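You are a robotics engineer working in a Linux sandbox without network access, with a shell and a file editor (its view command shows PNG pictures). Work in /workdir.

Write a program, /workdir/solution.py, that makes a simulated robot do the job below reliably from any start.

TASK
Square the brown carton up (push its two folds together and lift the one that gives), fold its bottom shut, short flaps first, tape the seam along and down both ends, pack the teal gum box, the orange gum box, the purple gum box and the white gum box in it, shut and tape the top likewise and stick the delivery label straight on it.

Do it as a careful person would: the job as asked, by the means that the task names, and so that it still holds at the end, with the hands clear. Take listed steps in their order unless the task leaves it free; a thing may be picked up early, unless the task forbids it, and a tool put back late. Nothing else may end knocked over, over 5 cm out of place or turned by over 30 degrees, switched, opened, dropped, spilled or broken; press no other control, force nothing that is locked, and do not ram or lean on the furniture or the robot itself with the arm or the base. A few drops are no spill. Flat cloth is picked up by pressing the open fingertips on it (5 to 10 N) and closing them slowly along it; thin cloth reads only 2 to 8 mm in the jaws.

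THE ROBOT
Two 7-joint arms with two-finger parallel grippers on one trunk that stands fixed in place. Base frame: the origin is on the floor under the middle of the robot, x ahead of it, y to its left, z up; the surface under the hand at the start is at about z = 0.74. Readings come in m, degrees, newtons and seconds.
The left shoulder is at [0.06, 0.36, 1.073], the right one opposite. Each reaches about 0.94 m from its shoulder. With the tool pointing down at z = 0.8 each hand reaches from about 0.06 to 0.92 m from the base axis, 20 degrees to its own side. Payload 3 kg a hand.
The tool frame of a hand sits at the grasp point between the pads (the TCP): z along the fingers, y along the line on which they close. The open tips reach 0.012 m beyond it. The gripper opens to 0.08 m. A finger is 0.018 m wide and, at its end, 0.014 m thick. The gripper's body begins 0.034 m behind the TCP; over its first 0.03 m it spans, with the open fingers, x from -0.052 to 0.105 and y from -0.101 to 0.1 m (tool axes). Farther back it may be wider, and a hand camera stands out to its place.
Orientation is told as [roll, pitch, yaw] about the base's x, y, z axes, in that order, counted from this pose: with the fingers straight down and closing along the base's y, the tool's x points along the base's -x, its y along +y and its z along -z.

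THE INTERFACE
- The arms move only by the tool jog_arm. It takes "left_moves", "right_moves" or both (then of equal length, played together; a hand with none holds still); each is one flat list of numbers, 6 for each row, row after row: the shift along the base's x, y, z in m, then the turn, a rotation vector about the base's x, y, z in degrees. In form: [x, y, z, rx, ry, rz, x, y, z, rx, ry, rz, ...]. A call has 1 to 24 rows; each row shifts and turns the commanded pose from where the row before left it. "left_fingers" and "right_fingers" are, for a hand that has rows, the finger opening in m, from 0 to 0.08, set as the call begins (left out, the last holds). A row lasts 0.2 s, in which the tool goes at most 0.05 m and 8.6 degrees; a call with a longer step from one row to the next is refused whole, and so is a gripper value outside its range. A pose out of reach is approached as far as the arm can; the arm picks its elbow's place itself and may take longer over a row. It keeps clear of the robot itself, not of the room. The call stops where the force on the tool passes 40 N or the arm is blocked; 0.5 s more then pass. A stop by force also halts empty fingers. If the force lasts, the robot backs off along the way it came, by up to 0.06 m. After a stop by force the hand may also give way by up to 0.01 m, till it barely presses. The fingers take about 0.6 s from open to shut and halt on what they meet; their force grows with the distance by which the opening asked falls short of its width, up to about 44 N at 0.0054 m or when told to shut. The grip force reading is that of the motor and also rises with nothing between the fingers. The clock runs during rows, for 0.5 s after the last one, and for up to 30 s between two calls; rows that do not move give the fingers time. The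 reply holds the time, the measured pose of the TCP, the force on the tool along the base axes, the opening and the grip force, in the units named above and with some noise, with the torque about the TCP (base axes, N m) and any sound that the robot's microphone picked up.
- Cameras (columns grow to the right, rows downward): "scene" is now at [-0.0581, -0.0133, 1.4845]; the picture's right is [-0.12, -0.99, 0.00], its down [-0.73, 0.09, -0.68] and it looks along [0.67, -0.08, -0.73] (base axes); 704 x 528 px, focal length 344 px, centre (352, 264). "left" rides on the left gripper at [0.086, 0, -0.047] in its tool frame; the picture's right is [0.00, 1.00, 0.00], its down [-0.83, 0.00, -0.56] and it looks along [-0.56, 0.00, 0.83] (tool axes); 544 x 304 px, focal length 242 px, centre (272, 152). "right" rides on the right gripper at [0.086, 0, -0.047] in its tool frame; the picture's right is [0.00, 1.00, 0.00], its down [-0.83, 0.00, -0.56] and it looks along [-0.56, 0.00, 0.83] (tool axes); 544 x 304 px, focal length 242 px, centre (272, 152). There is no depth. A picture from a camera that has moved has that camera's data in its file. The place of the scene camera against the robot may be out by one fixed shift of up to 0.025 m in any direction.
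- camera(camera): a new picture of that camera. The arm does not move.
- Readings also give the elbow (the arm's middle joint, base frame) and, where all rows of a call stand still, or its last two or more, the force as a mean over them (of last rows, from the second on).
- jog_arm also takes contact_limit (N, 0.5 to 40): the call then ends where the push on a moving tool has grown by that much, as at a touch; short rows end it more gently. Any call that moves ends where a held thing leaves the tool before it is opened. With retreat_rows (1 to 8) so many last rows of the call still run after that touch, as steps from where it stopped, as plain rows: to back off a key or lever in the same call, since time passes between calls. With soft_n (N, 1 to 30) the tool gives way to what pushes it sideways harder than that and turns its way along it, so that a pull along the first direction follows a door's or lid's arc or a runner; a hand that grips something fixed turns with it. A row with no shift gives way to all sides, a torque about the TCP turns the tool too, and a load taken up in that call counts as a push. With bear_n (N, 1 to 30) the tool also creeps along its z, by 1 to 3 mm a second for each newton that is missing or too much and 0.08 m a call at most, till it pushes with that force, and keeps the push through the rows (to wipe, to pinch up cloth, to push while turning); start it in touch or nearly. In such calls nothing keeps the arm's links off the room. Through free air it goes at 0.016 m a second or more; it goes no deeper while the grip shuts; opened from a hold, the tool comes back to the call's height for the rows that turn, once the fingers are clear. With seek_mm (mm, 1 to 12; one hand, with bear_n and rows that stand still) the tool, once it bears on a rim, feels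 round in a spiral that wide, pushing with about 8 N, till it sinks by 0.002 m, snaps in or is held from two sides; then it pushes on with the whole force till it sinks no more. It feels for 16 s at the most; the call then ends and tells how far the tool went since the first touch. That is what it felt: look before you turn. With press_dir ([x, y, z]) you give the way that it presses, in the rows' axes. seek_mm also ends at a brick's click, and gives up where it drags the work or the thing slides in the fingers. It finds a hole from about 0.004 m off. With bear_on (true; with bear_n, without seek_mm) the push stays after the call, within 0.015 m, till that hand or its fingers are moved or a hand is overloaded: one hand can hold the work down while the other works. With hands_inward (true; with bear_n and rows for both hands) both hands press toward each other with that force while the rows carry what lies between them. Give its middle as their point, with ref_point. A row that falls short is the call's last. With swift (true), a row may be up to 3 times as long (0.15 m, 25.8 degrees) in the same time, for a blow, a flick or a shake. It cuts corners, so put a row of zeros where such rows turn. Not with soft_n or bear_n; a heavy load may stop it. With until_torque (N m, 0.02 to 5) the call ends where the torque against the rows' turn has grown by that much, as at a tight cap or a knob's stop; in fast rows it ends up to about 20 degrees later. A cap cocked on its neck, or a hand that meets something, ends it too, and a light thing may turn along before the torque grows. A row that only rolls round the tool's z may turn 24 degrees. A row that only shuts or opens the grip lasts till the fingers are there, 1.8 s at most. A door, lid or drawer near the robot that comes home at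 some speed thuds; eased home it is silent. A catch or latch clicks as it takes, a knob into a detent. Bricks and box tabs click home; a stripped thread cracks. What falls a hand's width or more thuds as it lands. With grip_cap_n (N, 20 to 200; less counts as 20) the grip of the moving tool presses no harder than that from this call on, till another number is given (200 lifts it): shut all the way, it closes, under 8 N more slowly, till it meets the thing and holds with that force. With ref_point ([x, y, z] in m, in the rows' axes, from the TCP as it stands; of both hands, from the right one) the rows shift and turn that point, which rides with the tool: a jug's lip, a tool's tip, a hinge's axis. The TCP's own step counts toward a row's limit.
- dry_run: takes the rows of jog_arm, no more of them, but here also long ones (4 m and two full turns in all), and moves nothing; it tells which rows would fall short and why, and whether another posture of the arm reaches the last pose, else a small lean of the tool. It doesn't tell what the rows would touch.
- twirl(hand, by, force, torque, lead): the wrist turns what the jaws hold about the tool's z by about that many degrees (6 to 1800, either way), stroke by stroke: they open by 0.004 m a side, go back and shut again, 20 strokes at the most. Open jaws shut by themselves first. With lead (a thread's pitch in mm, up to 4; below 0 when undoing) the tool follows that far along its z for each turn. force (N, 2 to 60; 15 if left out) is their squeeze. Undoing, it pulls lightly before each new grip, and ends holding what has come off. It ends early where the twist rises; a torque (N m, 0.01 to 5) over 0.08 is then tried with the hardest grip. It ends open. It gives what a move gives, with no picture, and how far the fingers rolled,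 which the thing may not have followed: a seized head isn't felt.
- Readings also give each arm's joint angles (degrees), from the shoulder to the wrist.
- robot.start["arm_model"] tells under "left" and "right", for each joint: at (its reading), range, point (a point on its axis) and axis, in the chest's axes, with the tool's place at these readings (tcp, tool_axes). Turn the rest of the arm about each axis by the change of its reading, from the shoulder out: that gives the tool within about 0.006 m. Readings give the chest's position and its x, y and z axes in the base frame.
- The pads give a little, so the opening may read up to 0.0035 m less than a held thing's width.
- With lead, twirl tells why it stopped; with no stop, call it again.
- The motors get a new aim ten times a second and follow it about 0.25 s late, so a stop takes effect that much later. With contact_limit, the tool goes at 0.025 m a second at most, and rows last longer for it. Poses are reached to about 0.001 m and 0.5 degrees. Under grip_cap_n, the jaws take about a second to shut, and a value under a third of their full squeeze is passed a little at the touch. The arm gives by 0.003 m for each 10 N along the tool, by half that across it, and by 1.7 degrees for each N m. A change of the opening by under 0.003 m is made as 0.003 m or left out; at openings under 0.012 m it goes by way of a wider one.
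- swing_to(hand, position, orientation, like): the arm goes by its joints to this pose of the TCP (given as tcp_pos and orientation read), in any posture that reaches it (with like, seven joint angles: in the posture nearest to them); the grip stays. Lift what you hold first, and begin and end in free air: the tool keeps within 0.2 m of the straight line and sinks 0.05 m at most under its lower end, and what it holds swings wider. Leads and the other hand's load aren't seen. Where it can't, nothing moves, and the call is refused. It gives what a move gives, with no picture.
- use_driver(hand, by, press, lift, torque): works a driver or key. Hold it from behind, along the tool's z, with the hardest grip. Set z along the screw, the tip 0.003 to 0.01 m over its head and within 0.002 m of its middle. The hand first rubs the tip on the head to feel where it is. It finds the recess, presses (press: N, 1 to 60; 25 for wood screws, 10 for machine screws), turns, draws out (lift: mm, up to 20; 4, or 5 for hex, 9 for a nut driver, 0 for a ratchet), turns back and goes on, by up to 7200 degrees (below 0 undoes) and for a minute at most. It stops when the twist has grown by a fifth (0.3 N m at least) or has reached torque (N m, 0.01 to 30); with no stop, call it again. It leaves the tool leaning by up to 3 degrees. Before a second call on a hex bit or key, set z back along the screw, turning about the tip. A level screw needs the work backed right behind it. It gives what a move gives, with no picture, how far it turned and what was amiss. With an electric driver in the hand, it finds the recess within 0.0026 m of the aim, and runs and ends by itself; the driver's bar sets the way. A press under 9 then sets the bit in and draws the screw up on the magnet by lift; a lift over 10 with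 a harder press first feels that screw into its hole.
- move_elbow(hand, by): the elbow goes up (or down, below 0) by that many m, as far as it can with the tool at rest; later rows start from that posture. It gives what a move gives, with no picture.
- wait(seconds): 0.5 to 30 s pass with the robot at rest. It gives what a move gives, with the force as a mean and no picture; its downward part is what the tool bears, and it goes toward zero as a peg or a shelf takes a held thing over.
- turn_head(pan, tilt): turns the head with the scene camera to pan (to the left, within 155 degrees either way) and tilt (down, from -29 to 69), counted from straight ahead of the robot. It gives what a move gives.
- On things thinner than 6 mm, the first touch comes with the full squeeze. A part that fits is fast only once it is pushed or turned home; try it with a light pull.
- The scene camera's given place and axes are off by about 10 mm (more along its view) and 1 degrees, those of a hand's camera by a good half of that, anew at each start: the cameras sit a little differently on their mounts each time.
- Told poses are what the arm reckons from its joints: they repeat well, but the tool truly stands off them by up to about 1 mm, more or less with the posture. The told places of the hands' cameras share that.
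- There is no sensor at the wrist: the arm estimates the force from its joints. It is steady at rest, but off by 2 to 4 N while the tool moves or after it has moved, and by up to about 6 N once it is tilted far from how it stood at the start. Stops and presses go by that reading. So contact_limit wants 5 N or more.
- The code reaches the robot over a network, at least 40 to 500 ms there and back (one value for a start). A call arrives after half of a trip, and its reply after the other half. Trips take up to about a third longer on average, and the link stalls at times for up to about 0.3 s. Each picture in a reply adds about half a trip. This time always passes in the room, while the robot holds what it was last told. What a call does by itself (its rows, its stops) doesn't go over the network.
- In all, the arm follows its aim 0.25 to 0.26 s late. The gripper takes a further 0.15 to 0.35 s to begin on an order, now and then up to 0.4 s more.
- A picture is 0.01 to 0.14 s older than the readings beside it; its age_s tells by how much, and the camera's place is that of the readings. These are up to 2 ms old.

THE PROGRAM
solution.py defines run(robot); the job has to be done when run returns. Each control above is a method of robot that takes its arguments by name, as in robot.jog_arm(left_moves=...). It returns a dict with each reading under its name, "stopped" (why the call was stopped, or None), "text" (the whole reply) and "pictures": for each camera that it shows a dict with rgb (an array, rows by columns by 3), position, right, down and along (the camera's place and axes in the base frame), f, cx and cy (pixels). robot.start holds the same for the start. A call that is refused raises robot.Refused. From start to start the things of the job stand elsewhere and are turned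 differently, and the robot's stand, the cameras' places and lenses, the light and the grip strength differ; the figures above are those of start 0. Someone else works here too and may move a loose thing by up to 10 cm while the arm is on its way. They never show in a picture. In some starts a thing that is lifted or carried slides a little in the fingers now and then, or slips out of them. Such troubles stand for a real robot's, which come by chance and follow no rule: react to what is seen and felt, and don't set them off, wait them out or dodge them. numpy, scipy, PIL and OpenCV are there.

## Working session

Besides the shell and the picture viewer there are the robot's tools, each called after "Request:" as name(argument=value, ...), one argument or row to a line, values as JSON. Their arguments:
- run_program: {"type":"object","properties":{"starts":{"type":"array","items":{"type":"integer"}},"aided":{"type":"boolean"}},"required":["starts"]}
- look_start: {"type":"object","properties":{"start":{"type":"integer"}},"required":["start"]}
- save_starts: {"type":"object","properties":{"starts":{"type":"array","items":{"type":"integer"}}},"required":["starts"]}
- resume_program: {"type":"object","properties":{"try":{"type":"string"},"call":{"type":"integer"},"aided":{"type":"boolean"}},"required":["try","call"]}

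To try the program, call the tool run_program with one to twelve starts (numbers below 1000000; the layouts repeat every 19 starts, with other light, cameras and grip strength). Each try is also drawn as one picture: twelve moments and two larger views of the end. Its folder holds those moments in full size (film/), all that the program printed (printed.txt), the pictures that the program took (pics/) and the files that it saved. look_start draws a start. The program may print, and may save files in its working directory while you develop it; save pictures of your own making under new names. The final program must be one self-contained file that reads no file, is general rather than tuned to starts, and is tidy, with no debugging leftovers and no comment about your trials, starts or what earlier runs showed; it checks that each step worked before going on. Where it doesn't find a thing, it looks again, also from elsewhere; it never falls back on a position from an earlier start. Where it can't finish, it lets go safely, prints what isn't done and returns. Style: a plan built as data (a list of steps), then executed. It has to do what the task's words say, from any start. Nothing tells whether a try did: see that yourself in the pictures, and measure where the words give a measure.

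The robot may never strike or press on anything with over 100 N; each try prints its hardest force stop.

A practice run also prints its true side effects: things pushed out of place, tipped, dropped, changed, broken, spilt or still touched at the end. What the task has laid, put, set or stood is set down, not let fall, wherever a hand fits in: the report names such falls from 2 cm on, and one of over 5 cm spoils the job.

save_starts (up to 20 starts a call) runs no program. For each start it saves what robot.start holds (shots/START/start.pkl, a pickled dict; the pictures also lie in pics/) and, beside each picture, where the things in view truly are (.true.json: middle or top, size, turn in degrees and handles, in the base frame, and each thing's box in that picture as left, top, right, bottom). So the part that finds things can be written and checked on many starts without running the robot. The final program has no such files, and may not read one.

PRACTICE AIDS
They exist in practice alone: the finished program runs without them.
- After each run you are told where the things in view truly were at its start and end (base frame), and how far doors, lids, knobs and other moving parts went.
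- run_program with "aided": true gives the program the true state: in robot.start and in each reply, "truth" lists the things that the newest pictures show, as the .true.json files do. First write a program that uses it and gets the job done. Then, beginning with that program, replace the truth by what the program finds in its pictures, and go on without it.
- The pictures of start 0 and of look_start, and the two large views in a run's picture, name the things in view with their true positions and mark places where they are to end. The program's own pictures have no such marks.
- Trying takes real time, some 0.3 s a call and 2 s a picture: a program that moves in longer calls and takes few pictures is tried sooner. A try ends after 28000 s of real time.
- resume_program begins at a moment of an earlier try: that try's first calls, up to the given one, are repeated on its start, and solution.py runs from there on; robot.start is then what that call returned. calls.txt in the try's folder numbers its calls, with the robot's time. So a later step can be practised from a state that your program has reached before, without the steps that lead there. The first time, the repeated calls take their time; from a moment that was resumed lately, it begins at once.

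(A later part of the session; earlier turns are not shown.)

```bash
cd /workdir; wc -l src/*.py; ls dev runs | head -150
```

```text
  125 src/p0_head.py
  214 src/p1_view.py
  142 src/p2_models.py
  194 src/p3_rig.py
  331 src/p4_job.py
  461 src/p5_steps.py
   59 src/p6_plan.py
 1526 total
dev:
L
S
base.py
build.py
c1.py
c2.py
c3.py
c4.py
c5.py
c6.py
c7.py
c8.py
c9.py
cal.pkl
dbg.py
e1.py
e10.py
e11.py
e12.py
e2.py
e3.py
e4.py
e5.py
e6.py
e7.py
e8.py
e9.py
ed.py
fake.py
g1.py
g2.py
g3.py
g4.py
geo.py
kin.py
lay.py
mont.py
o1.py
o2.py
o2.py.tmp
o3.py
o4.py
off.py
q1.py
q2.py
r10.py
r11.py
r12.py
r13.py
r14.py
r15.py
r16.py
r17.py
r18.py
r19.py
r20.py
r21.py
r22.py
r23.py
r24.py
r25.py
r26.py
r27.py
r28.py
r29.py
r8.py
r9.py
s1.py
s2.py
s3.py
s4.py
s5.py
s6.py
sv.py
t1.py
t2.py
t3.py
t4.py
t5.py
t6.py
t7.py
t8.py
vv.py
x1.py
x3.py

runs:
002_start0
003_start12
004_start14
005_start7
006_start12
007_start12
008_start12
009_start12
010_start12
011_start12
012_start12
013_start12
014_start12
015_start12
016_start12
017_start12
018_start12
019_start12
020_start12
021_start12
022_start12
023_start12
024_start12
025_start12
026_start12
027_start12
028_start12
029_start12
030_start12
031_start12
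032_start12
033_start12
034_start12
035_start12
036_start12
037_start12
038_start12
039_start12
040_start0
040_start1
040_start2
040_start3
040_start4
040_start5
040_start6
040_start7
040_start8
040_start9
041_start12
041_start4
042_start12
042_start3
043_start3
044_start1
044_start15
044_start16
044_start18
044_start4
044_start9
045_start0
045_start15
045_start2
```

```bash
cd /workdir; cat src/p0_head.py src/p1_view.py
```

```text
"""Make up a carton, pack four gum boxes in it, tape it and label it."""
from collections import namedtuple
from contextlib import suppress
from functools import partial
from itertools import combinations, product
from operator import itemgetter

import cv2
import numpy as np
from scipy import ndimage
from scipy.optimize import least_squares, minimize
from scipy.spatial.transform import Rotation

TABLE = 0.74
X, Y, Z = np.eye(3)
HANDS = ('left', 'right')
SIDE = {'left': 1, 'right': -1}
OTHER = {'left': 'right', 'right': 'left'}


class Trouble(Exception):
    """A step did not have the effect that it should have."""


# ---------------------------------------------------------------- geometry
# A pose is a pair (point, axes). Angles are in degrees, lengths in m.

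def vec(*values):
    return np.array(values, float)


def unit(v):
    return np.asarray(v, float) / np.linalg.norm(v)


def cos(angle):
    return np.cos(np.radians(angle))


def sin(angle):
    return np.sin(np.radians(angle))


def wrap(angle, period=360):
    return (angle + period / 2) % period - period / 2


def heading(yaw):
    return vec(cos(yaw), sin(yaw), 0)


def bearing(v):
    return np.degrees(np.arctan2(v[1], v[0]))


def rot(axis, angle):
    return Rotation.from_rotvec(unit(axis) * angle, degrees=True).as_matrix()


def frame(z, x):
    z = unit(z)
    x = unit(x - z * (x @ z))
    return np.column_stack([x, np.cross(z, x), z])


def down(yaw):
    """Tool axes with the fingers straight down and the camera looking along yaw."""
    return frame(-Z, -heading(yaw))


def lean(out, angle):
    """Tool axes with the camera on the side `out` and the wrist leaning that way."""
    return frame(-Z * cos(angle) - out * sin(angle), out)


def at(point, axes, x=0.0, y=0.0, z=0.012):
    """The pose that brings the tool's point (x, y, z), a fingertip by default, to `point`."""
    return point - axes @ vec(x, y, z), axes


def shifted(pose, by):
    return pose[0] + by, pose[1]


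def raised(pose, height):
    return shifted(pose, Z * height)


def at_height(pose, height):
    return vec(*pose[0][:2], TABLE + height), pose[1]


def drawn_back(pose, distance):
    return shifted(pose, -distance * pose[1][:, 2])


def turned(pose, pivot, turn, new_pivot):
    return new_pivot + turn @ (pose[0] - pivot), turn @ pose[1]


def on_table(x, y):
    return vec(x, y, TABLE)


def corners(xs, ys, zs):
    return np.array(list(product(xs, ys, zs)), float)


def placed(points, place):
    """Points of a thing's own frame in the base frame; place is (x, y, yaw) on the table."""
    c, s = cos(place[2]), sin(place[2])
    return points @ np.array([[c, s, 0], [-s, c, 0], [0, 0, 1]]) + on_table(*place[:2])


def unplaced(points, place):
    return (points - on_table(*place[:2])) @ rot(Z, place[2])


def bearings(place):
    """The middle of a place, the direction along it and the direction to the left of that."""
    return on_table(*place[:2]), heading(place[2]), heading(place[2] + 90)


def close_to(place, other, distance, angle):
    return np.hypot(*(place[:2] - other[:2])) < distance and abs(wrap(place[2] - other[2])) < angle


# ---------------------------------------------------------------- pictures

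CELL = 0.004
GRID = np.stack(np.meshgrid(np.arange(0.2, 1.05, CELL), np.arange(-0.8, 0.8, CELL), TABLE, indexing='ij'), -1)[:, :, 0]


def colour_masks(rgb, clear):
    """Sort the pixels by colour, taken against the bench and carton, which fill most of a picture."""
    light = np.log(cv2.GaussianBlur(rgb.astype(np.float32), (0, 0), 1) + 8)
    red, blue = light[..., 0] - light[..., 1], light[..., 2] - light[..., 1]
    brown = (clear > 0) & (red > 0.08) & (blue < -0.15)
    brown = brown if brown.mean() > 0.1 else clear > 0
    red, blue, level = (a - np.median(a[brown]) for a in (red, blue, light.mean(2)))
    grey = (blue > 0.18) & (abs(red + 0.24) < 0.2)
    masks = {'teal': (red < -0.55) & (blue < 0.45), 'orange': blue < -0.48, 'purple': (blue > 0.7) & (red > 0.15),
             'white': grey & (level > 0.15), 'dark': grey & (level < -0.1), 'foreign': (blue > 0.18) | (abs(red) > 0.4),
             'red': (red > 0.45) & (blue < 0.55), 'tape': (blue < -0.14) & (red > 0.05)}
    return {name: mask * clear for name, mask in masks.items()}


class View:
    """One picture of a hand camera, with the maps of edge directions that shapes are laid on."""

    def __init__(self, picture, hand, tool, opening, mount):
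        self.hand = hand
        self.rgb = np.asarray(picture['rgb'], np.uint8)
        self.f = picture['f']
        self.middle = vec(picture['cx'] - 0.5, picture['cy'] - 0.5)
        told = np.column_stack([picture[k] for k in ('right', 'down', 'along')])
        self.told = np.asarray(picture['position'], float), Rotation.from_matrix(told).as_matrix()
        self.correct(mount)
        self.clear = np.ones(self.rgb.shape[:2], np.float32)
        for side in (1, -1):
            finger = np.vstack([corners((-0.012, 0.012), (-0.002, 0.018), (0.014,)),
                                corners((-0.014, 0.014), (-0.002, 0.032), (-0.025,))])
            finger = (finger + Y * opening / 2) * (1, side, 1) @ tool[1].T + tool[0]
            cv2.fillConvexPoly(self.clear, cv2.convexHull(np.int32(self.pixels(finger))), 0)
        self.colours = colour_masks(self.rgb, self.clear)
        light = cv2.GaussianBlur(np.log(self.rgb.astype(np.float32) + 25), (0, 0), 0.8)
        gx, gy = cv2.Sobel(light, cv2.CV_32F, 1, 0), cv2.Sobel(light, cv2.CV_32F, 0, 1)
        tensor = np.dstack([(gx * gx - gy * gy).sum(2), (2 * gx * gy).sum(2), (gx * gx + gy * gy).sum(2)])
        grain = np.median(tensor[..., 2])
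        broad, sharp = (cv2.GaussianBlur(tensor, (0, 0), blur) for blur in (1.2, 0.7))
        broad = broad[..., :2] / (broad[..., 2:] + 3 * grain) * self.clear[..., None]
        sharp = sharp[..., :2] / np.sqrt(sharp[..., 2:] + 3 * grain) * self.clear[..., None]
        self.edges = {'coarse': cv2.GaussianBlur(broad, (0, 0), 2.5), 'plain': broad,
                      'fine': sharp / (np.sqrt(grain) * 8 + np.linalg.norm(sharp, axis=2, keepdims=True))}

    def correct(self, mount):
        """Apply the shift and turn by which the camera sits off its told place."""
        eye, axes = self.told
        self.eye = eye + axes @ mount[:3]
        self.axes = axes @ Rotation.from_rotvec(mount[3:]).as_matrix()

    def pixels(self, points):
        local = (points - self.eye) @ self.axes
        return self.middle + self.f * local[..., :2] / np.maximum(local[..., 2:], 1e-3)

    def rays(self, pixels):
        local = np.column_stack([(pixels - self.middle) / self.f, np.ones(len(pixels))])
        return local @ self.axes.T / np.linalg.norm(local, axis=1, keepdims=True)

    def sample(self, image, points):
        """Values of an image at a 2D array of points; zero outside the picture."""
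        where = np.float32(self.pixels(points))
        return cv2.remap(image, where[..., 0], where[..., 1], cv2.INTER_LINEAR)

    def agreement(self, points, tangents, detail):
        """How well the picture's edges run along the tangents at these points, from -1 to 1."""
        found = self.sample(self.edges[detail], points)
        dx, dy = np.moveaxis(self.pixels(points + 0.001 * tangents) - self.pixels(points), -1, 0)
        return (found[..., 0] * (dy * dy - dx * dx) - found[..., 1] * 2 * dx * dy) / (dx * dx + dy * dy + 1e-9)


def share(views, colour, points):
    """For each point, the share of the views that show this colour there; nan where none sees it."""
    points = np.array(points, ndmin=3)
    seen = sum(view.sample(view.clear, points) for view in views)
    hits = sum(view.sample(view.colours[colour], points) for view in views)
    return np.where(seen > 0.5, hits / np.maximum(seen, 0.5), np.nan)


def coverage(views, colour, points):
    """How much of a patch shows this colour; zero if it is mostly out of sight."""
    found = share(views, colour, points)
    return np.nanmean(found) if np.isnan(found).mean() < 0.6 else 0.0


def blobs(views, colour, height, width):
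    """Middles of patches of about this width and colour that lie at this height, best first."""
    found = share(views, colour, GRID + Z * height)
    inner = ndimage.uniform_filter(np.nan_to_num(found), round(0.8 * width / CELL))
    outer = ndimage.uniform_filter(np.nan_to_num(found, nan=0.5), round(2.5 * width / CELL))
    score = ndimage.gaussian_filter(inner - outer, 2)
    peaks = (score == ndimage.maximum_filter(score, 15)) & (score > 0.15)
    return GRID[peaks][np.argsort(-score[peaks])]


def calibrate(views):
    """Find how each hand camera truly sits: lines of sight to one feature have to meet."""
    sift = cv2.SIFT_create(contrastThreshold=0.02)
    features = []
    for view in views:
        keys, marks = sift.detectAndCompute(cv2.cvtColor(view.rgb, cv2.COLOR_RGB2GRAY), np.uint8(view.clear))
        if len(keys) > 2:
            features.append((view, np.array([key.pt for key in keys]) - 0.25, marks))
    pairs = []
    for (a, in_a, marks_a), (b, in_b, marks_b) in combinations(features, 2):
        nearest = cv2.BFMatcher().knnMatch(marks_a, marks_b, k=2)
        good = [m for m, second in nearest if m.distance < 0.8 * second.distance]
        pairs.append((a, in_a[[m.queryIdx for m in good]], b, in_b[[m.trainIdx for m in good]]))
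    spread = vec(0.004, 0.004, 0.008, 0.008, 0.008, 0.008)

    def misses(guess):
        for view in views:
            view.correct(guess.reshape(2, 6)[HANDS.index(view.hand)] * spread)
        gaps, heights = [], []
        for a, in_a, b, in_b in pairs:
            ray_a, ray_b, base = a.rays(in_a), b.rays(in_b), b.eye - a.eye
            normal = np.cross(ray_a, ray_b)
            square = (normal ** 2).sum(1) + 1e-9
            reach = (np.cross(base, ray_b) * normal).sum(1) / square
            gaps.append(normal @ base / np.sqrt(square) * a.f / np.maximum(reach, 0.2))
            heights.append(a.eye[2] + reach * ray_a[:, 2] - TABLE)
        return np.concatenate(gaps), np.concatenate(heights)

    guess = np.zeros(12)
    for gate in (16, 4, 1.5):
        gaps, heights = misses(guess)
        keep = (abs(gaps) < gate) & (heights > -0.04) & (heights < 0.2)
        guess = least_squares(lambda g: np.r_[misses(g)[0][keep], 0.4 * g], guess,
                              loss='cauchy', f_scale=gate / 3).x
    misses(guess)
    return dict(zip(HANDS, guess.reshape(2, 6) * spread))


# ---------------------------------------------------------------- shapes

def panel(corner, a, b):
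    return np.array([corner, a, b], float)


def border(plate):
    o, a, b = plate
    return [(o, o + a), (o + a, o + a + b), (o + a + b, o + b), (o + b, o)]


def cuboid(xs, ys, zs):
    o, (a, b, c) = vec(xs[0], ys[0], zs[0]), np.diag([np.ptp(xs), np.ptp(ys), np.ptp(zs)])
    return [panel(o + c, a, b), panel(o, a, c), panel(o + b, a, c), panel(o, b, c), panel(o + a, b, c)]


def ring(x, y, z, radius):
    points = [vec(x, y, z) + radius * heading(a) for a in range(0, 361, 15)]
    return list(zip(points, points[1:]))


class Shape:
    """Opaque panels and the lines that a picture should show, in the thing's own frame."""

    def __init__(self, panels=(), lines=None, spacing=0.008):
        self.panels = np.array(panels).reshape(-1, 3, 3)
        if lines is None:
            lines = [line for plate in panels for line in border(plate)]
        points, tangents = [], []
        for a, b in {tuple(np.round(np.add(a, b), 4)): (np.array(a), np.array(b)) for a, b in lines}.values():
            count = max(1, round(np.linalg.norm(b - a) / spacing))
            points += [a + (b - a) * (i + 0.5) / count for i in range(count)]
            tangents += [unit(b - a)] * count
        self.points, self.tangents = np.array(points), np.array(tangents)

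    def seen_from(self, view, place):
        """Which of the points no panel hides."""
        sight = (view.eye - on_table(*place[:2])) @ rot(Z, place[2]) - self.points
        seen = np.ones(len(sight), bool)
        for o, a, b in self.panels:
            local = np.linalg.inv(np.column_stack([a, b, unit(np.cross(a, b))])).T
            start, way = (self.points - o) @ local, sight @ local
            share = -start[:, 2] / (way[:, 2] + 1e-12)
            hit = start[:, :2] + share[:, None] * way[:, :2]
            seen &= ~((share > 0.012) & (hit > -0.002).all(1) & (hit < 1.002).all(1))
        return seen

    def match(self, views, place, detail='plain', shifts=np.zeros((1, 3)), seen=None):
        """Mean agreement with the pictures at `place`, once for each shift from there."""
        total, count = 0, 0
        for view, mask in zip(views, seen or [self.seen_from(view, place) for view in views]):
            if mask.any():
                points = placed(self.points[mask], place) + shifts[:, None]
                total += view.agreement(points, self.tangents[mask] @ rot(Z, place[2]).T, detail).sum(1)
                count += view.sample(view.clear, points).sum(1).clip(0.6 * mask.sum())
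        return total / np.maximum(count, 1) + np.zeros(len(shifts))

    def refine(self, views, place):
        for detail in ('coarse', 'fine'):
            seen = [self.seen_from(view, place) for view in views]
            steps = np.vstack([np.zeros(3), np.diag([0.003, 0.003, 2])])
            place = minimize(lambda p: -self.match(views, p, detail, seen=seen)[0], place, method='Nelder-Mead',
                             options=dict(initial_simplex=place + steps, xatol=0.01, fatol=1e-4)).x
        return place

    def search(self, views, near, reach, turn, stride=0.008):
        """The best place within `reach` and `turn` of `near`, and its match."""
        grid = np.arange(-reach, reach + 1e-6, stride)
        shifts = corners(grid, grid, (0,))
        trials = []
        for yaw in near[2] + np.linspace(-turn, turn, int(turn / 2.5) + 1):
            scores = self.match(views, (*near[:2], yaw), 'coarse', shifts)
            trials.append((scores.max(), (*(near[:2] + shifts[scores.argmax(), :2]), yaw)))
        places = [self.refine(views, vec(*place)) for _, place in sorted(trials)[-3:]]
        scores = [self.match(views, place)[0] for place in places]
        return places[np.argmax(scores)], max(scores)
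```

```bash
cd /workdir; cat src/p2_models.py src/p3_rig.py
```

```text
# ---------------------------------------------------------------- the things of the job

HALF_LENGTH, HALF_WIDTH = 0.097, 0.0645     # to the middle of the carton's walls
BOARD, FLAP = 0.004, 0.0635
ON_LEGS, UPRIGHT = 0.1595, 0.098            # height of the upper long creases
BOX_RESTS = ((0.07, 0.045, 0.036), (0.07, 0.036, 0.045), (0.045, 0.036, 0.07))
GUN_ROLL, GUN_ROLLER = vec(0.081, 0.028, 0), vec(0.1865, -0.032, 0)     # from where the handle is gripped
GUN_HEIGHT, HANDLE = 0.058, 0.023
LABEL_HEIGHT, LABEL_TAB, LABEL_PANEL = 0.075, 0.026, 0.054


def flat_carton():
    """The folded carton; x starts in the middle of the lower long wall and runs to the fold that gives."""
    lines = []
    for x0, x1, z0, z1, crease in ((-0.094, 0.028, 0.008, 0.012, 0.043), (0.032, 0.219, 0.012, 0.008, 0.047)):
        lines += [((x0, y, z0), (x1, y, z1)) for y in (crease, -crease, crease + FLAP, -crease - FLAP)]
    lines += [((x, -0.11, 0.006), (x, 0.11, 0.006)) for x in (-0.094, 0.22)]
    lines += [((x, s * 0.048, 0.01), (x, s * 0.108, 0.01)) for x in (0.028, 0.03, 0.032) for s in (1, -1)]
    return Shape(lines=lines, spacing=0.012)


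def carton(upper=(0, 0), lower=(0, 0), corner=88, tilt=np.eye(3)):
    """The squared carton, x along it. upper and lower tell how far the (short, long) flaps are folded in."""
    long, short = X * HALF_LENGTH, heading(corner) * HALF_WIDTH
    panels, lines = [], []
    for kind, (middle, half, crease) in enumerate(((long, short, 0.044), (short, long, 0.048))):
        for side in (1, -1):
            inward = unit(np.cross(Z, half))
            inward *= -np.sign(inward @ middle) * side
            panels.append(panel(side * middle - half - Z * crease, 2 * half, 2 * crease * Z))
            lines += border(panels[-1])[1::2] * kind
            flap = half - unit(half) * 0.003
            for end, angles in ((Z, upper), (-Z, lower)):
                panels.append(panel(side * middle - flap + end * crease, 2 * flap,
                                    FLAP * (end * cos(angles[kind]) + inward * sin(angles[kind]))))
                hinge, one_side, tip, other_side = border(panels[-1])
                if angles[1] == 90:
                    lines += [hinge, one_side, other_side] * kind
                else:
                    lines += [one_side, tip, other_side] + [hinge] * (angles[kind] != 0)
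    panels, lines = np.array(panels) @ tilt.T, np.array(lines) @ tilt.T
    lift = Z * (BOARD / 4 - lines[..., 2].min())
    panels[:, 0] += lift
    return Shape(panels, lines + lift, spacing=0.012)


def gum_box(size, base=0.0):
    sides = cuboid((-size[0] / 2, size[0] / 2), (-size[1] / 2, size[1] / 2), (base, base + size[2]))
    return Shape(sides[:1] if base else sides, spacing=0.005)


def tape_gun(upside_down, origin):
    """The tape gun lying flat, x from its handle to its roll; upside down it shows its side plate."""
    lines = border(panel((-0.106, -0.0085, 0.043), X * 0.125, Y * 0.018))
    if upside_down:
        lines += ring(*GUN_ROLL[:2], 0.053, 0.054)[::2]
    else:
        for middle, radius in ((GUN_ROLL, 0.054), (GUN_ROLL, 0.038), (GUN_ROLLER, 0.0115)):
            lines += ring(*middle[:2], 0.053, radius)[::2]
    return Shape(lines=np.multiply(lines, (1, -1 if upside_down else 1, 1)) - origin, spacing=0.006)


def label(height):
    return Shape([panel((-0.04, -0.025, height), X * 0.08, Y * 0.05)], spacing=0.004)


def patch(xs, ys, zs):
    """Points spread over a rectangle or block."""
    return corners(*(np.unique(np.linspace(*np.broadcast_to(span, 2), 7)) for span in (xs, ys, zs)))


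def best_views(views, point, count=3):
    """The nearest of the views that show the surroundings of a point."""
    around = patch((-0.03, 0.03), (-0.03, 0.03), 0)[None] + point
    good = [view for view in views if view.sample(view.clear, around).mean() > 0.7]
    return sorted(good, key=lambda view: np.linalg.norm(view.eye - point))[:count]


def refind_box(views, box):
    """The box, if the pictures show its edges about where it was last seen."""
    place, match = gum_box(box[1]).search(views, box[0], 0.015, 10, 0.005)
    return (place, box[1]) if match > 0.6 else None


def find_box(views, colour, skip):
    """Place and size of the gum box of this colour on the bench, or None."""
    for spot in [spot for spot in blobs(views, colour, 0.036, 0.045) if not skip(spot)][:4]:
        near, fits = best_views(views, spot + Z * 0.036), []
        for size in BOX_RESTS if near else ():
            place, match = gum_box(size).search(near, vec(*spot[:2], 0), 0.025, 90, 0.005)
            top = placed(patch((-0.4, 0.4), (-0.4, 0.4), 1) * size, place)
            if match > 0.52 and coverage(near, colour, top) > 0.3:
                fits.append((match, place, size))
        if fits:
            return max(fits, key=itemgetter(0))[1:]
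    return None


def find_gun(views):
    """Place of the tape gun and whether it lies upside down, or None. Its red hub or handle gives it away."""
    spots = blobs(views, 'red', 0.05, 0.07)[:4]
    for (upside_down, origin, reach), spot in product(((False, GUN_ROLL, 0.012), (True, -0.04 * X, 0.04)), spots):
        near = best_views(views, spot + Z * 0.05)
        if near:
            place, match = tape_gun(upside_down, origin).search(near, vec(*spot[:2], 0), reach, 180, 0.004)
            if match > 0.6:
                return vec(*placed(-origin, place)[:2], place[2]), upside_down
    return None


def find_label(views):
    """Place of the label on its feeder, x pointing into the feeder, or None."""
    for spot in blobs(views, 'white', LABEL_HEIGHT, 0.05)[:6]:
        near = best_views(views, spot + Z * LABEL_HEIGHT)
        if near:
            place, match = label(LABEL_HEIGHT).search(near, vec(*spot[:2], 0), 0.025, 90, 0.005)
            beside = np.vstack([patch((0, 0.04), (s * 0.032, s * 0.05), LABEL_HEIGHT) for s in (1, -1)])
            if match > 0.7 and coverage(near, 'dark', placed(beside, place)) > 0.7:
                return place
    return None


def standing_ground(views, boxes, feeder):
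    """Distance from each cell of the bench to the feeder, leaflet and devices; below zero within them."""
    seen, hits = np.zeros((2, *GRID.shape[:2]))
    for view in views:
        clear = view.clear.copy()
        for place, size in boxes:
            outline = view.pixels(placed(corners((-0.55, 0.55), (-0.55, 0.55), (0, 1.05)) * size, place))
            cv2.fillConvexPoly(clear, cv2.convexHull(np.int32(outline)), 0)
        seen += view.sample(clear, GRID)
        hits += view.sample(view.colours['foreign'] * clear, GRID)
    taken = (hits > 0.7 * seen) & (seen > 0.5) & (GRID[..., 0] > 0.55)
    taken = ndimage.binary_opening(ndimage.binary_closing(taken, iterations=2), np.ones((7, 7)))
    local = unplaced(GRID, feeder)
    taken |= (abs(local[..., 0] - 0.04) < 0.055) & (abs(local[..., 1]) < 0.06)
    taken = ndimage.grey_closing(np.maximum.accumulate(taken, axis=0), (1, 30))
    return CELL * (ndimage.distance_transform_edt(~taken) - ndimage.distance_transform_edt(taken))


# ---------------------------------------------------------------- the arms

CAMERA = vec(0.086, 0, -0.047), frame(vec(-0.5619, 0, 0.8272), Y)
CRUISE = 0.3        # a height over the bench at which the hands clear everything
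POSTURE = [25, -23, 0, 137, 14, 67, -15]


def each(make):
    """One value for each hand, made from its side: 1 for the left, -1 for the right."""
    return {hand: make(SIDE[hand]) for hand in HANDS}


def camera_pose(eye, target, yaw):
    """The pose in which the hand's camera looks from `eye` at `target`, with the fingers towards yaw."""
    along = target - eye
    axes = frame(along, np.cross(heading(yaw), along)) @ CAMERA[1].T
    return eye - axes @ CAMERA[0], axes


HOME = each(lambda side: camera_pose(vec(0.36, 0.2 * side, 1.16), vec(0.52, 0, 0.84), -35 * side))
ASIDE = each(lambda side: (vec(0.42, 0.52 * side, 1.1), down(0)))


def tilt_and_yaw(hand, axes):
    """Split the tool's axes into a tilt from straight down and a yaw within the wrist's range."""
    hinge = np.cross(-Z, axes[:, 2]) + 1e-9
    tilt = unit(hinge) * np.arctan2(np.linalg.norm(hinge), -axes[2, 2])
    middle = -60 * SIDE[hand]
    return tilt, middle + wrap(bearing(Rotation.from_rotvec(-tilt).apply(-axes[:, 0])) - middle)


def flight(hand, start, goal, tip=np.zeros(3)):
    """A path on which the tool's point `tip` goes straight and the wrist stays within its range."""
    (tilt, yaw), (new_tilt, new_yaw) = tilt_and_yaw(hand, start[1]), tilt_and_yaw(hand, goal[1])
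    here, there = start[0] + start[1] @ tip, goal[0] + goal[1] @ tip
    return [at(here + (there - here) * f,
               Rotation.from_rotvec(tilt + (new_tilt - tilt) * f).as_matrix() @ down(yaw + (new_yaw - yaw) * f), *tip)
            for f in np.arange(1, 7) / 6]


def within_reach(hand, pose):
    wrist = pose[0] - 0.21 * pose[1][:, 2]
    return (np.linalg.norm(wrist - vec(0.06, 0.36 * SIDE[hand], 1.073)) < 0.765
            and abs(tilt_and_yaw(hand, pose[1])[1] + 60 * SIDE[hand]) < 145)


class Rig:
    """The two arms with their cameras. `aim` holds the commanded pose of each hand."""

    def __init__(self, robot):
        self.robot, self.reading = robot, robot.start
        self.aim = {hand: self.pose(hand) for hand in HANDS}
        self.mounts = {hand: np.zeros(6) for hand in HANDS}
        self.moves = 0

    def pose(self, hand):
        turn = Rotation.from_euler('xyz', self.reading[hand + '_orientation'], degrees=True)
        return vec(*self.reading[hand + '_tcp_pos']), turn.as_matrix() @ down(0)

    def opening(self, hand):
        return self.reading[hand + '_opening']

    def support(self, hand):
        return self.reading[hand + '_contact_force'][2]

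    def torque(self, hand):
        return vec(*self.reading[hand + '_wrist_torque'])

    def holds(self, hand, width=None):
        if width is not None and abs(self.opening(hand) + 0.001 - width) > 0.005:
            return False
        return self.opening(hand) > 0.008 and self.reading[hand + '_grasp_force'] > 12

    def free_hands(self):
        return [hand for hand in HANDS if not self.holds(hand)]

    def move(self, paths, step=0.04, turn=7.5, jaws=None, rest=0, touch=None):
        """Take each hand to a pose, or through a list of poses. Tells whether a touch ended the move."""
        legs = []
        for hand, path in paths.items():
            poses = [self.aim[hand]] + (path if isinstance(path, list) else [path])
            legs.append([np.r_[b[0] - a[0], Rotation.from_matrix(b[1] @ a[1].T).as_rotvec(degrees=True)]
                         for a, b in zip(poses, poses[1:])])
        legs = np.array(legs)
        sizes = np.linalg.norm(legs.reshape(len(legs), -1, 2, 3), axis=3) / (step, turn)
        counts = np.ceil(sizes.max((0, 2))).clip(1).astype(int)
        rows = np.pad(np.repeat(legs / counts[:, None], counts, axis=1), ((0, 0), (0, rest), (0, 0)))
        options = {} if jaws is None else {hand + '_fingers': jaws for hand in paths}
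        if touch:
            options['contact_limit'] = touch
        for first in range(0, rows.shape[1], 24):
            self.play(dict(zip(paths, rows[:, first:first + 24])), options)
            stop = self.reading['stopped']
            if stop and touch and 'changed by as much' in stop:
                return True
            if stop:
                raise Trouble(stop)
        return False

    def play(self, rows, options):
        moves = {hand + '_moves': part.ravel().tolist() for hand, part in rows.items()}
        self.reading = self.robot.jog_arm(**moves, **options)
        self.moves += 1
        short = []
        for hand, part in rows.items():
            point, axes = self.aim[hand]
            for row in part:
                point, axes = point + row[:3], Rotation.from_rotvec(row[3:], degrees=True).as_matrix() @ axes
            lost = self.reading['stopped'] or hand + ' hand out of reach' in self.reading['text']
            self.aim[hand] = self.pose(hand) if lost else (point, axes)
            short.append(np.linalg.norm(self.aim[hand][0] - point))
        if max(short) > 0.012 and not self.reading['stopped']:
            raise Trouble('a pose is out of reach')

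    def fly(self, goals, jaws=None, tip=np.zeros(3)):
        """Move briskly through free air."""
        paths = {hand: flight(hand, self.aim[hand], goal, tip) for hand, goal in goals.items()}
        self.move(paths, 0.049, 8.5, jaws, rest=1)
        self.aim.update({hand: self.pose(hand) for hand in goals})

    def hover(self, hand, pose, jaws=None):
        """Come to a pose from straight above, with the other hand out of the way."""
        self.fly({hand: at_height(pose, CRUISE), OTHER[hand]: ASIDE[OTHER[hand]]}, jaws)
        self.move({hand: pose}, rest=1)

    def climb(self, hand):
        self.move({hand: at_height(self.aim[hand], CRUISE)})

    def rise(self, hands, height, step=0.04):
        self.move({hand: raised(self.aim[hand], height) for hand in hands}, step)

    def grip(self, hand, opening):
        self.move({hand: self.aim[hand]}, jaws=opening, rest=4)

    def dwell(self, seconds):
        self.reading = self.robot.wait(seconds=seconds)

    def feel(self, hand, pose, start, limit, sense, goal, stiffness, stride=0.004):
        """Advance along pose(x) in small steps until sense() has grown by `goal`; gives that x."""
        self.move({hand: pose(start)}, 0.01, rest=3)
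        x, zero = start, sense()
        while sense() - zero < 0.88 * goal:
            x += np.clip((goal - sense() + zero) / stiffness, 0.001, stride)
            if x > limit:
                raise Trouble('the hand felt nothing where the carton should be')
            self.move({hand: pose(x)}, 0.004, rest=2)
        return x

    def press(self, hand, pose, start, limit, force, stride=0.004):
        """Lower a hand from `start` below the pose until it bears with this force; gives the depth."""
        return self.feel(hand, lambda x: raised(pose, -x), start, limit, partial(self.support, hand),
                         force, 2800, stride)

    def slide(self, hand, path, force, jaws):
        """Press the fingertips on a thing at the first pose and draw it along the path."""
        self.hover(hand, raised(path[0], 0.05), jaws)
        depth = self.press(hand, path[0], -0.015, 0.015, force)
        self.move({hand: [raised(pose, -depth) for pose in path]}, 0.015, 5, rest=2)
        self.climb(hand)

    def go_home(self):
        """Bring the free hands to where they watch the carton, with the elbows up."""
        away = {hand: HOME[hand] for hand in self.free_hands()
                if np.linalg.norm(self.aim[hand][0] - HOME[hand][0]) > 0.005}
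        if away:
            self.fly(away, jaws=0.08)
        for hand in away:
            if abs(np.subtract(self.reading[hand + '_joint angles'], POSTURE)).max() > 10:
                self.swing(hand, HOME[hand], POSTURE)

    def swing(self, hand, pose, posture):
        orientation = Rotation.from_matrix(pose[1] @ down(0).T).as_euler('xyz', degrees=True)
        self.reading = self.robot.swing_to(hand=hand, position=pose[0].tolist(), orientation=orientation.tolist(),
                                           like=posture)
        self.moves += 1
        self.aim[hand] = self.pose(hand)

    def look(self, hand):
        picture = self.robot.camera(camera=hand)['pictures'][hand]
        return View(picture, hand, self.pose(hand), self.opening(hand), self.mounts[hand])

    def let_go(self):
        """Set down whatever is held, open the hands and draw them back and up."""
        for hand in HANDS:
            if self.holds(hand):
                self.move({hand: at_height(self.aim[hand], 0.02)}, 0.005, touch=8)
                self.grip(hand, min(0.08, self.opening(hand) + 0.012))
        low = [hand for hand in HANDS if self.aim[hand][0][2] < TABLE + CRUISE - 0.03]
        if low:
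            self.move({hand: drawn_back(self.aim[hand], 0.03) for hand in low}, 0.01)
            self.move({hand: at_height(self.aim[hand], CRUISE) for hand in low}, 0.02)
        self.go_home()
```

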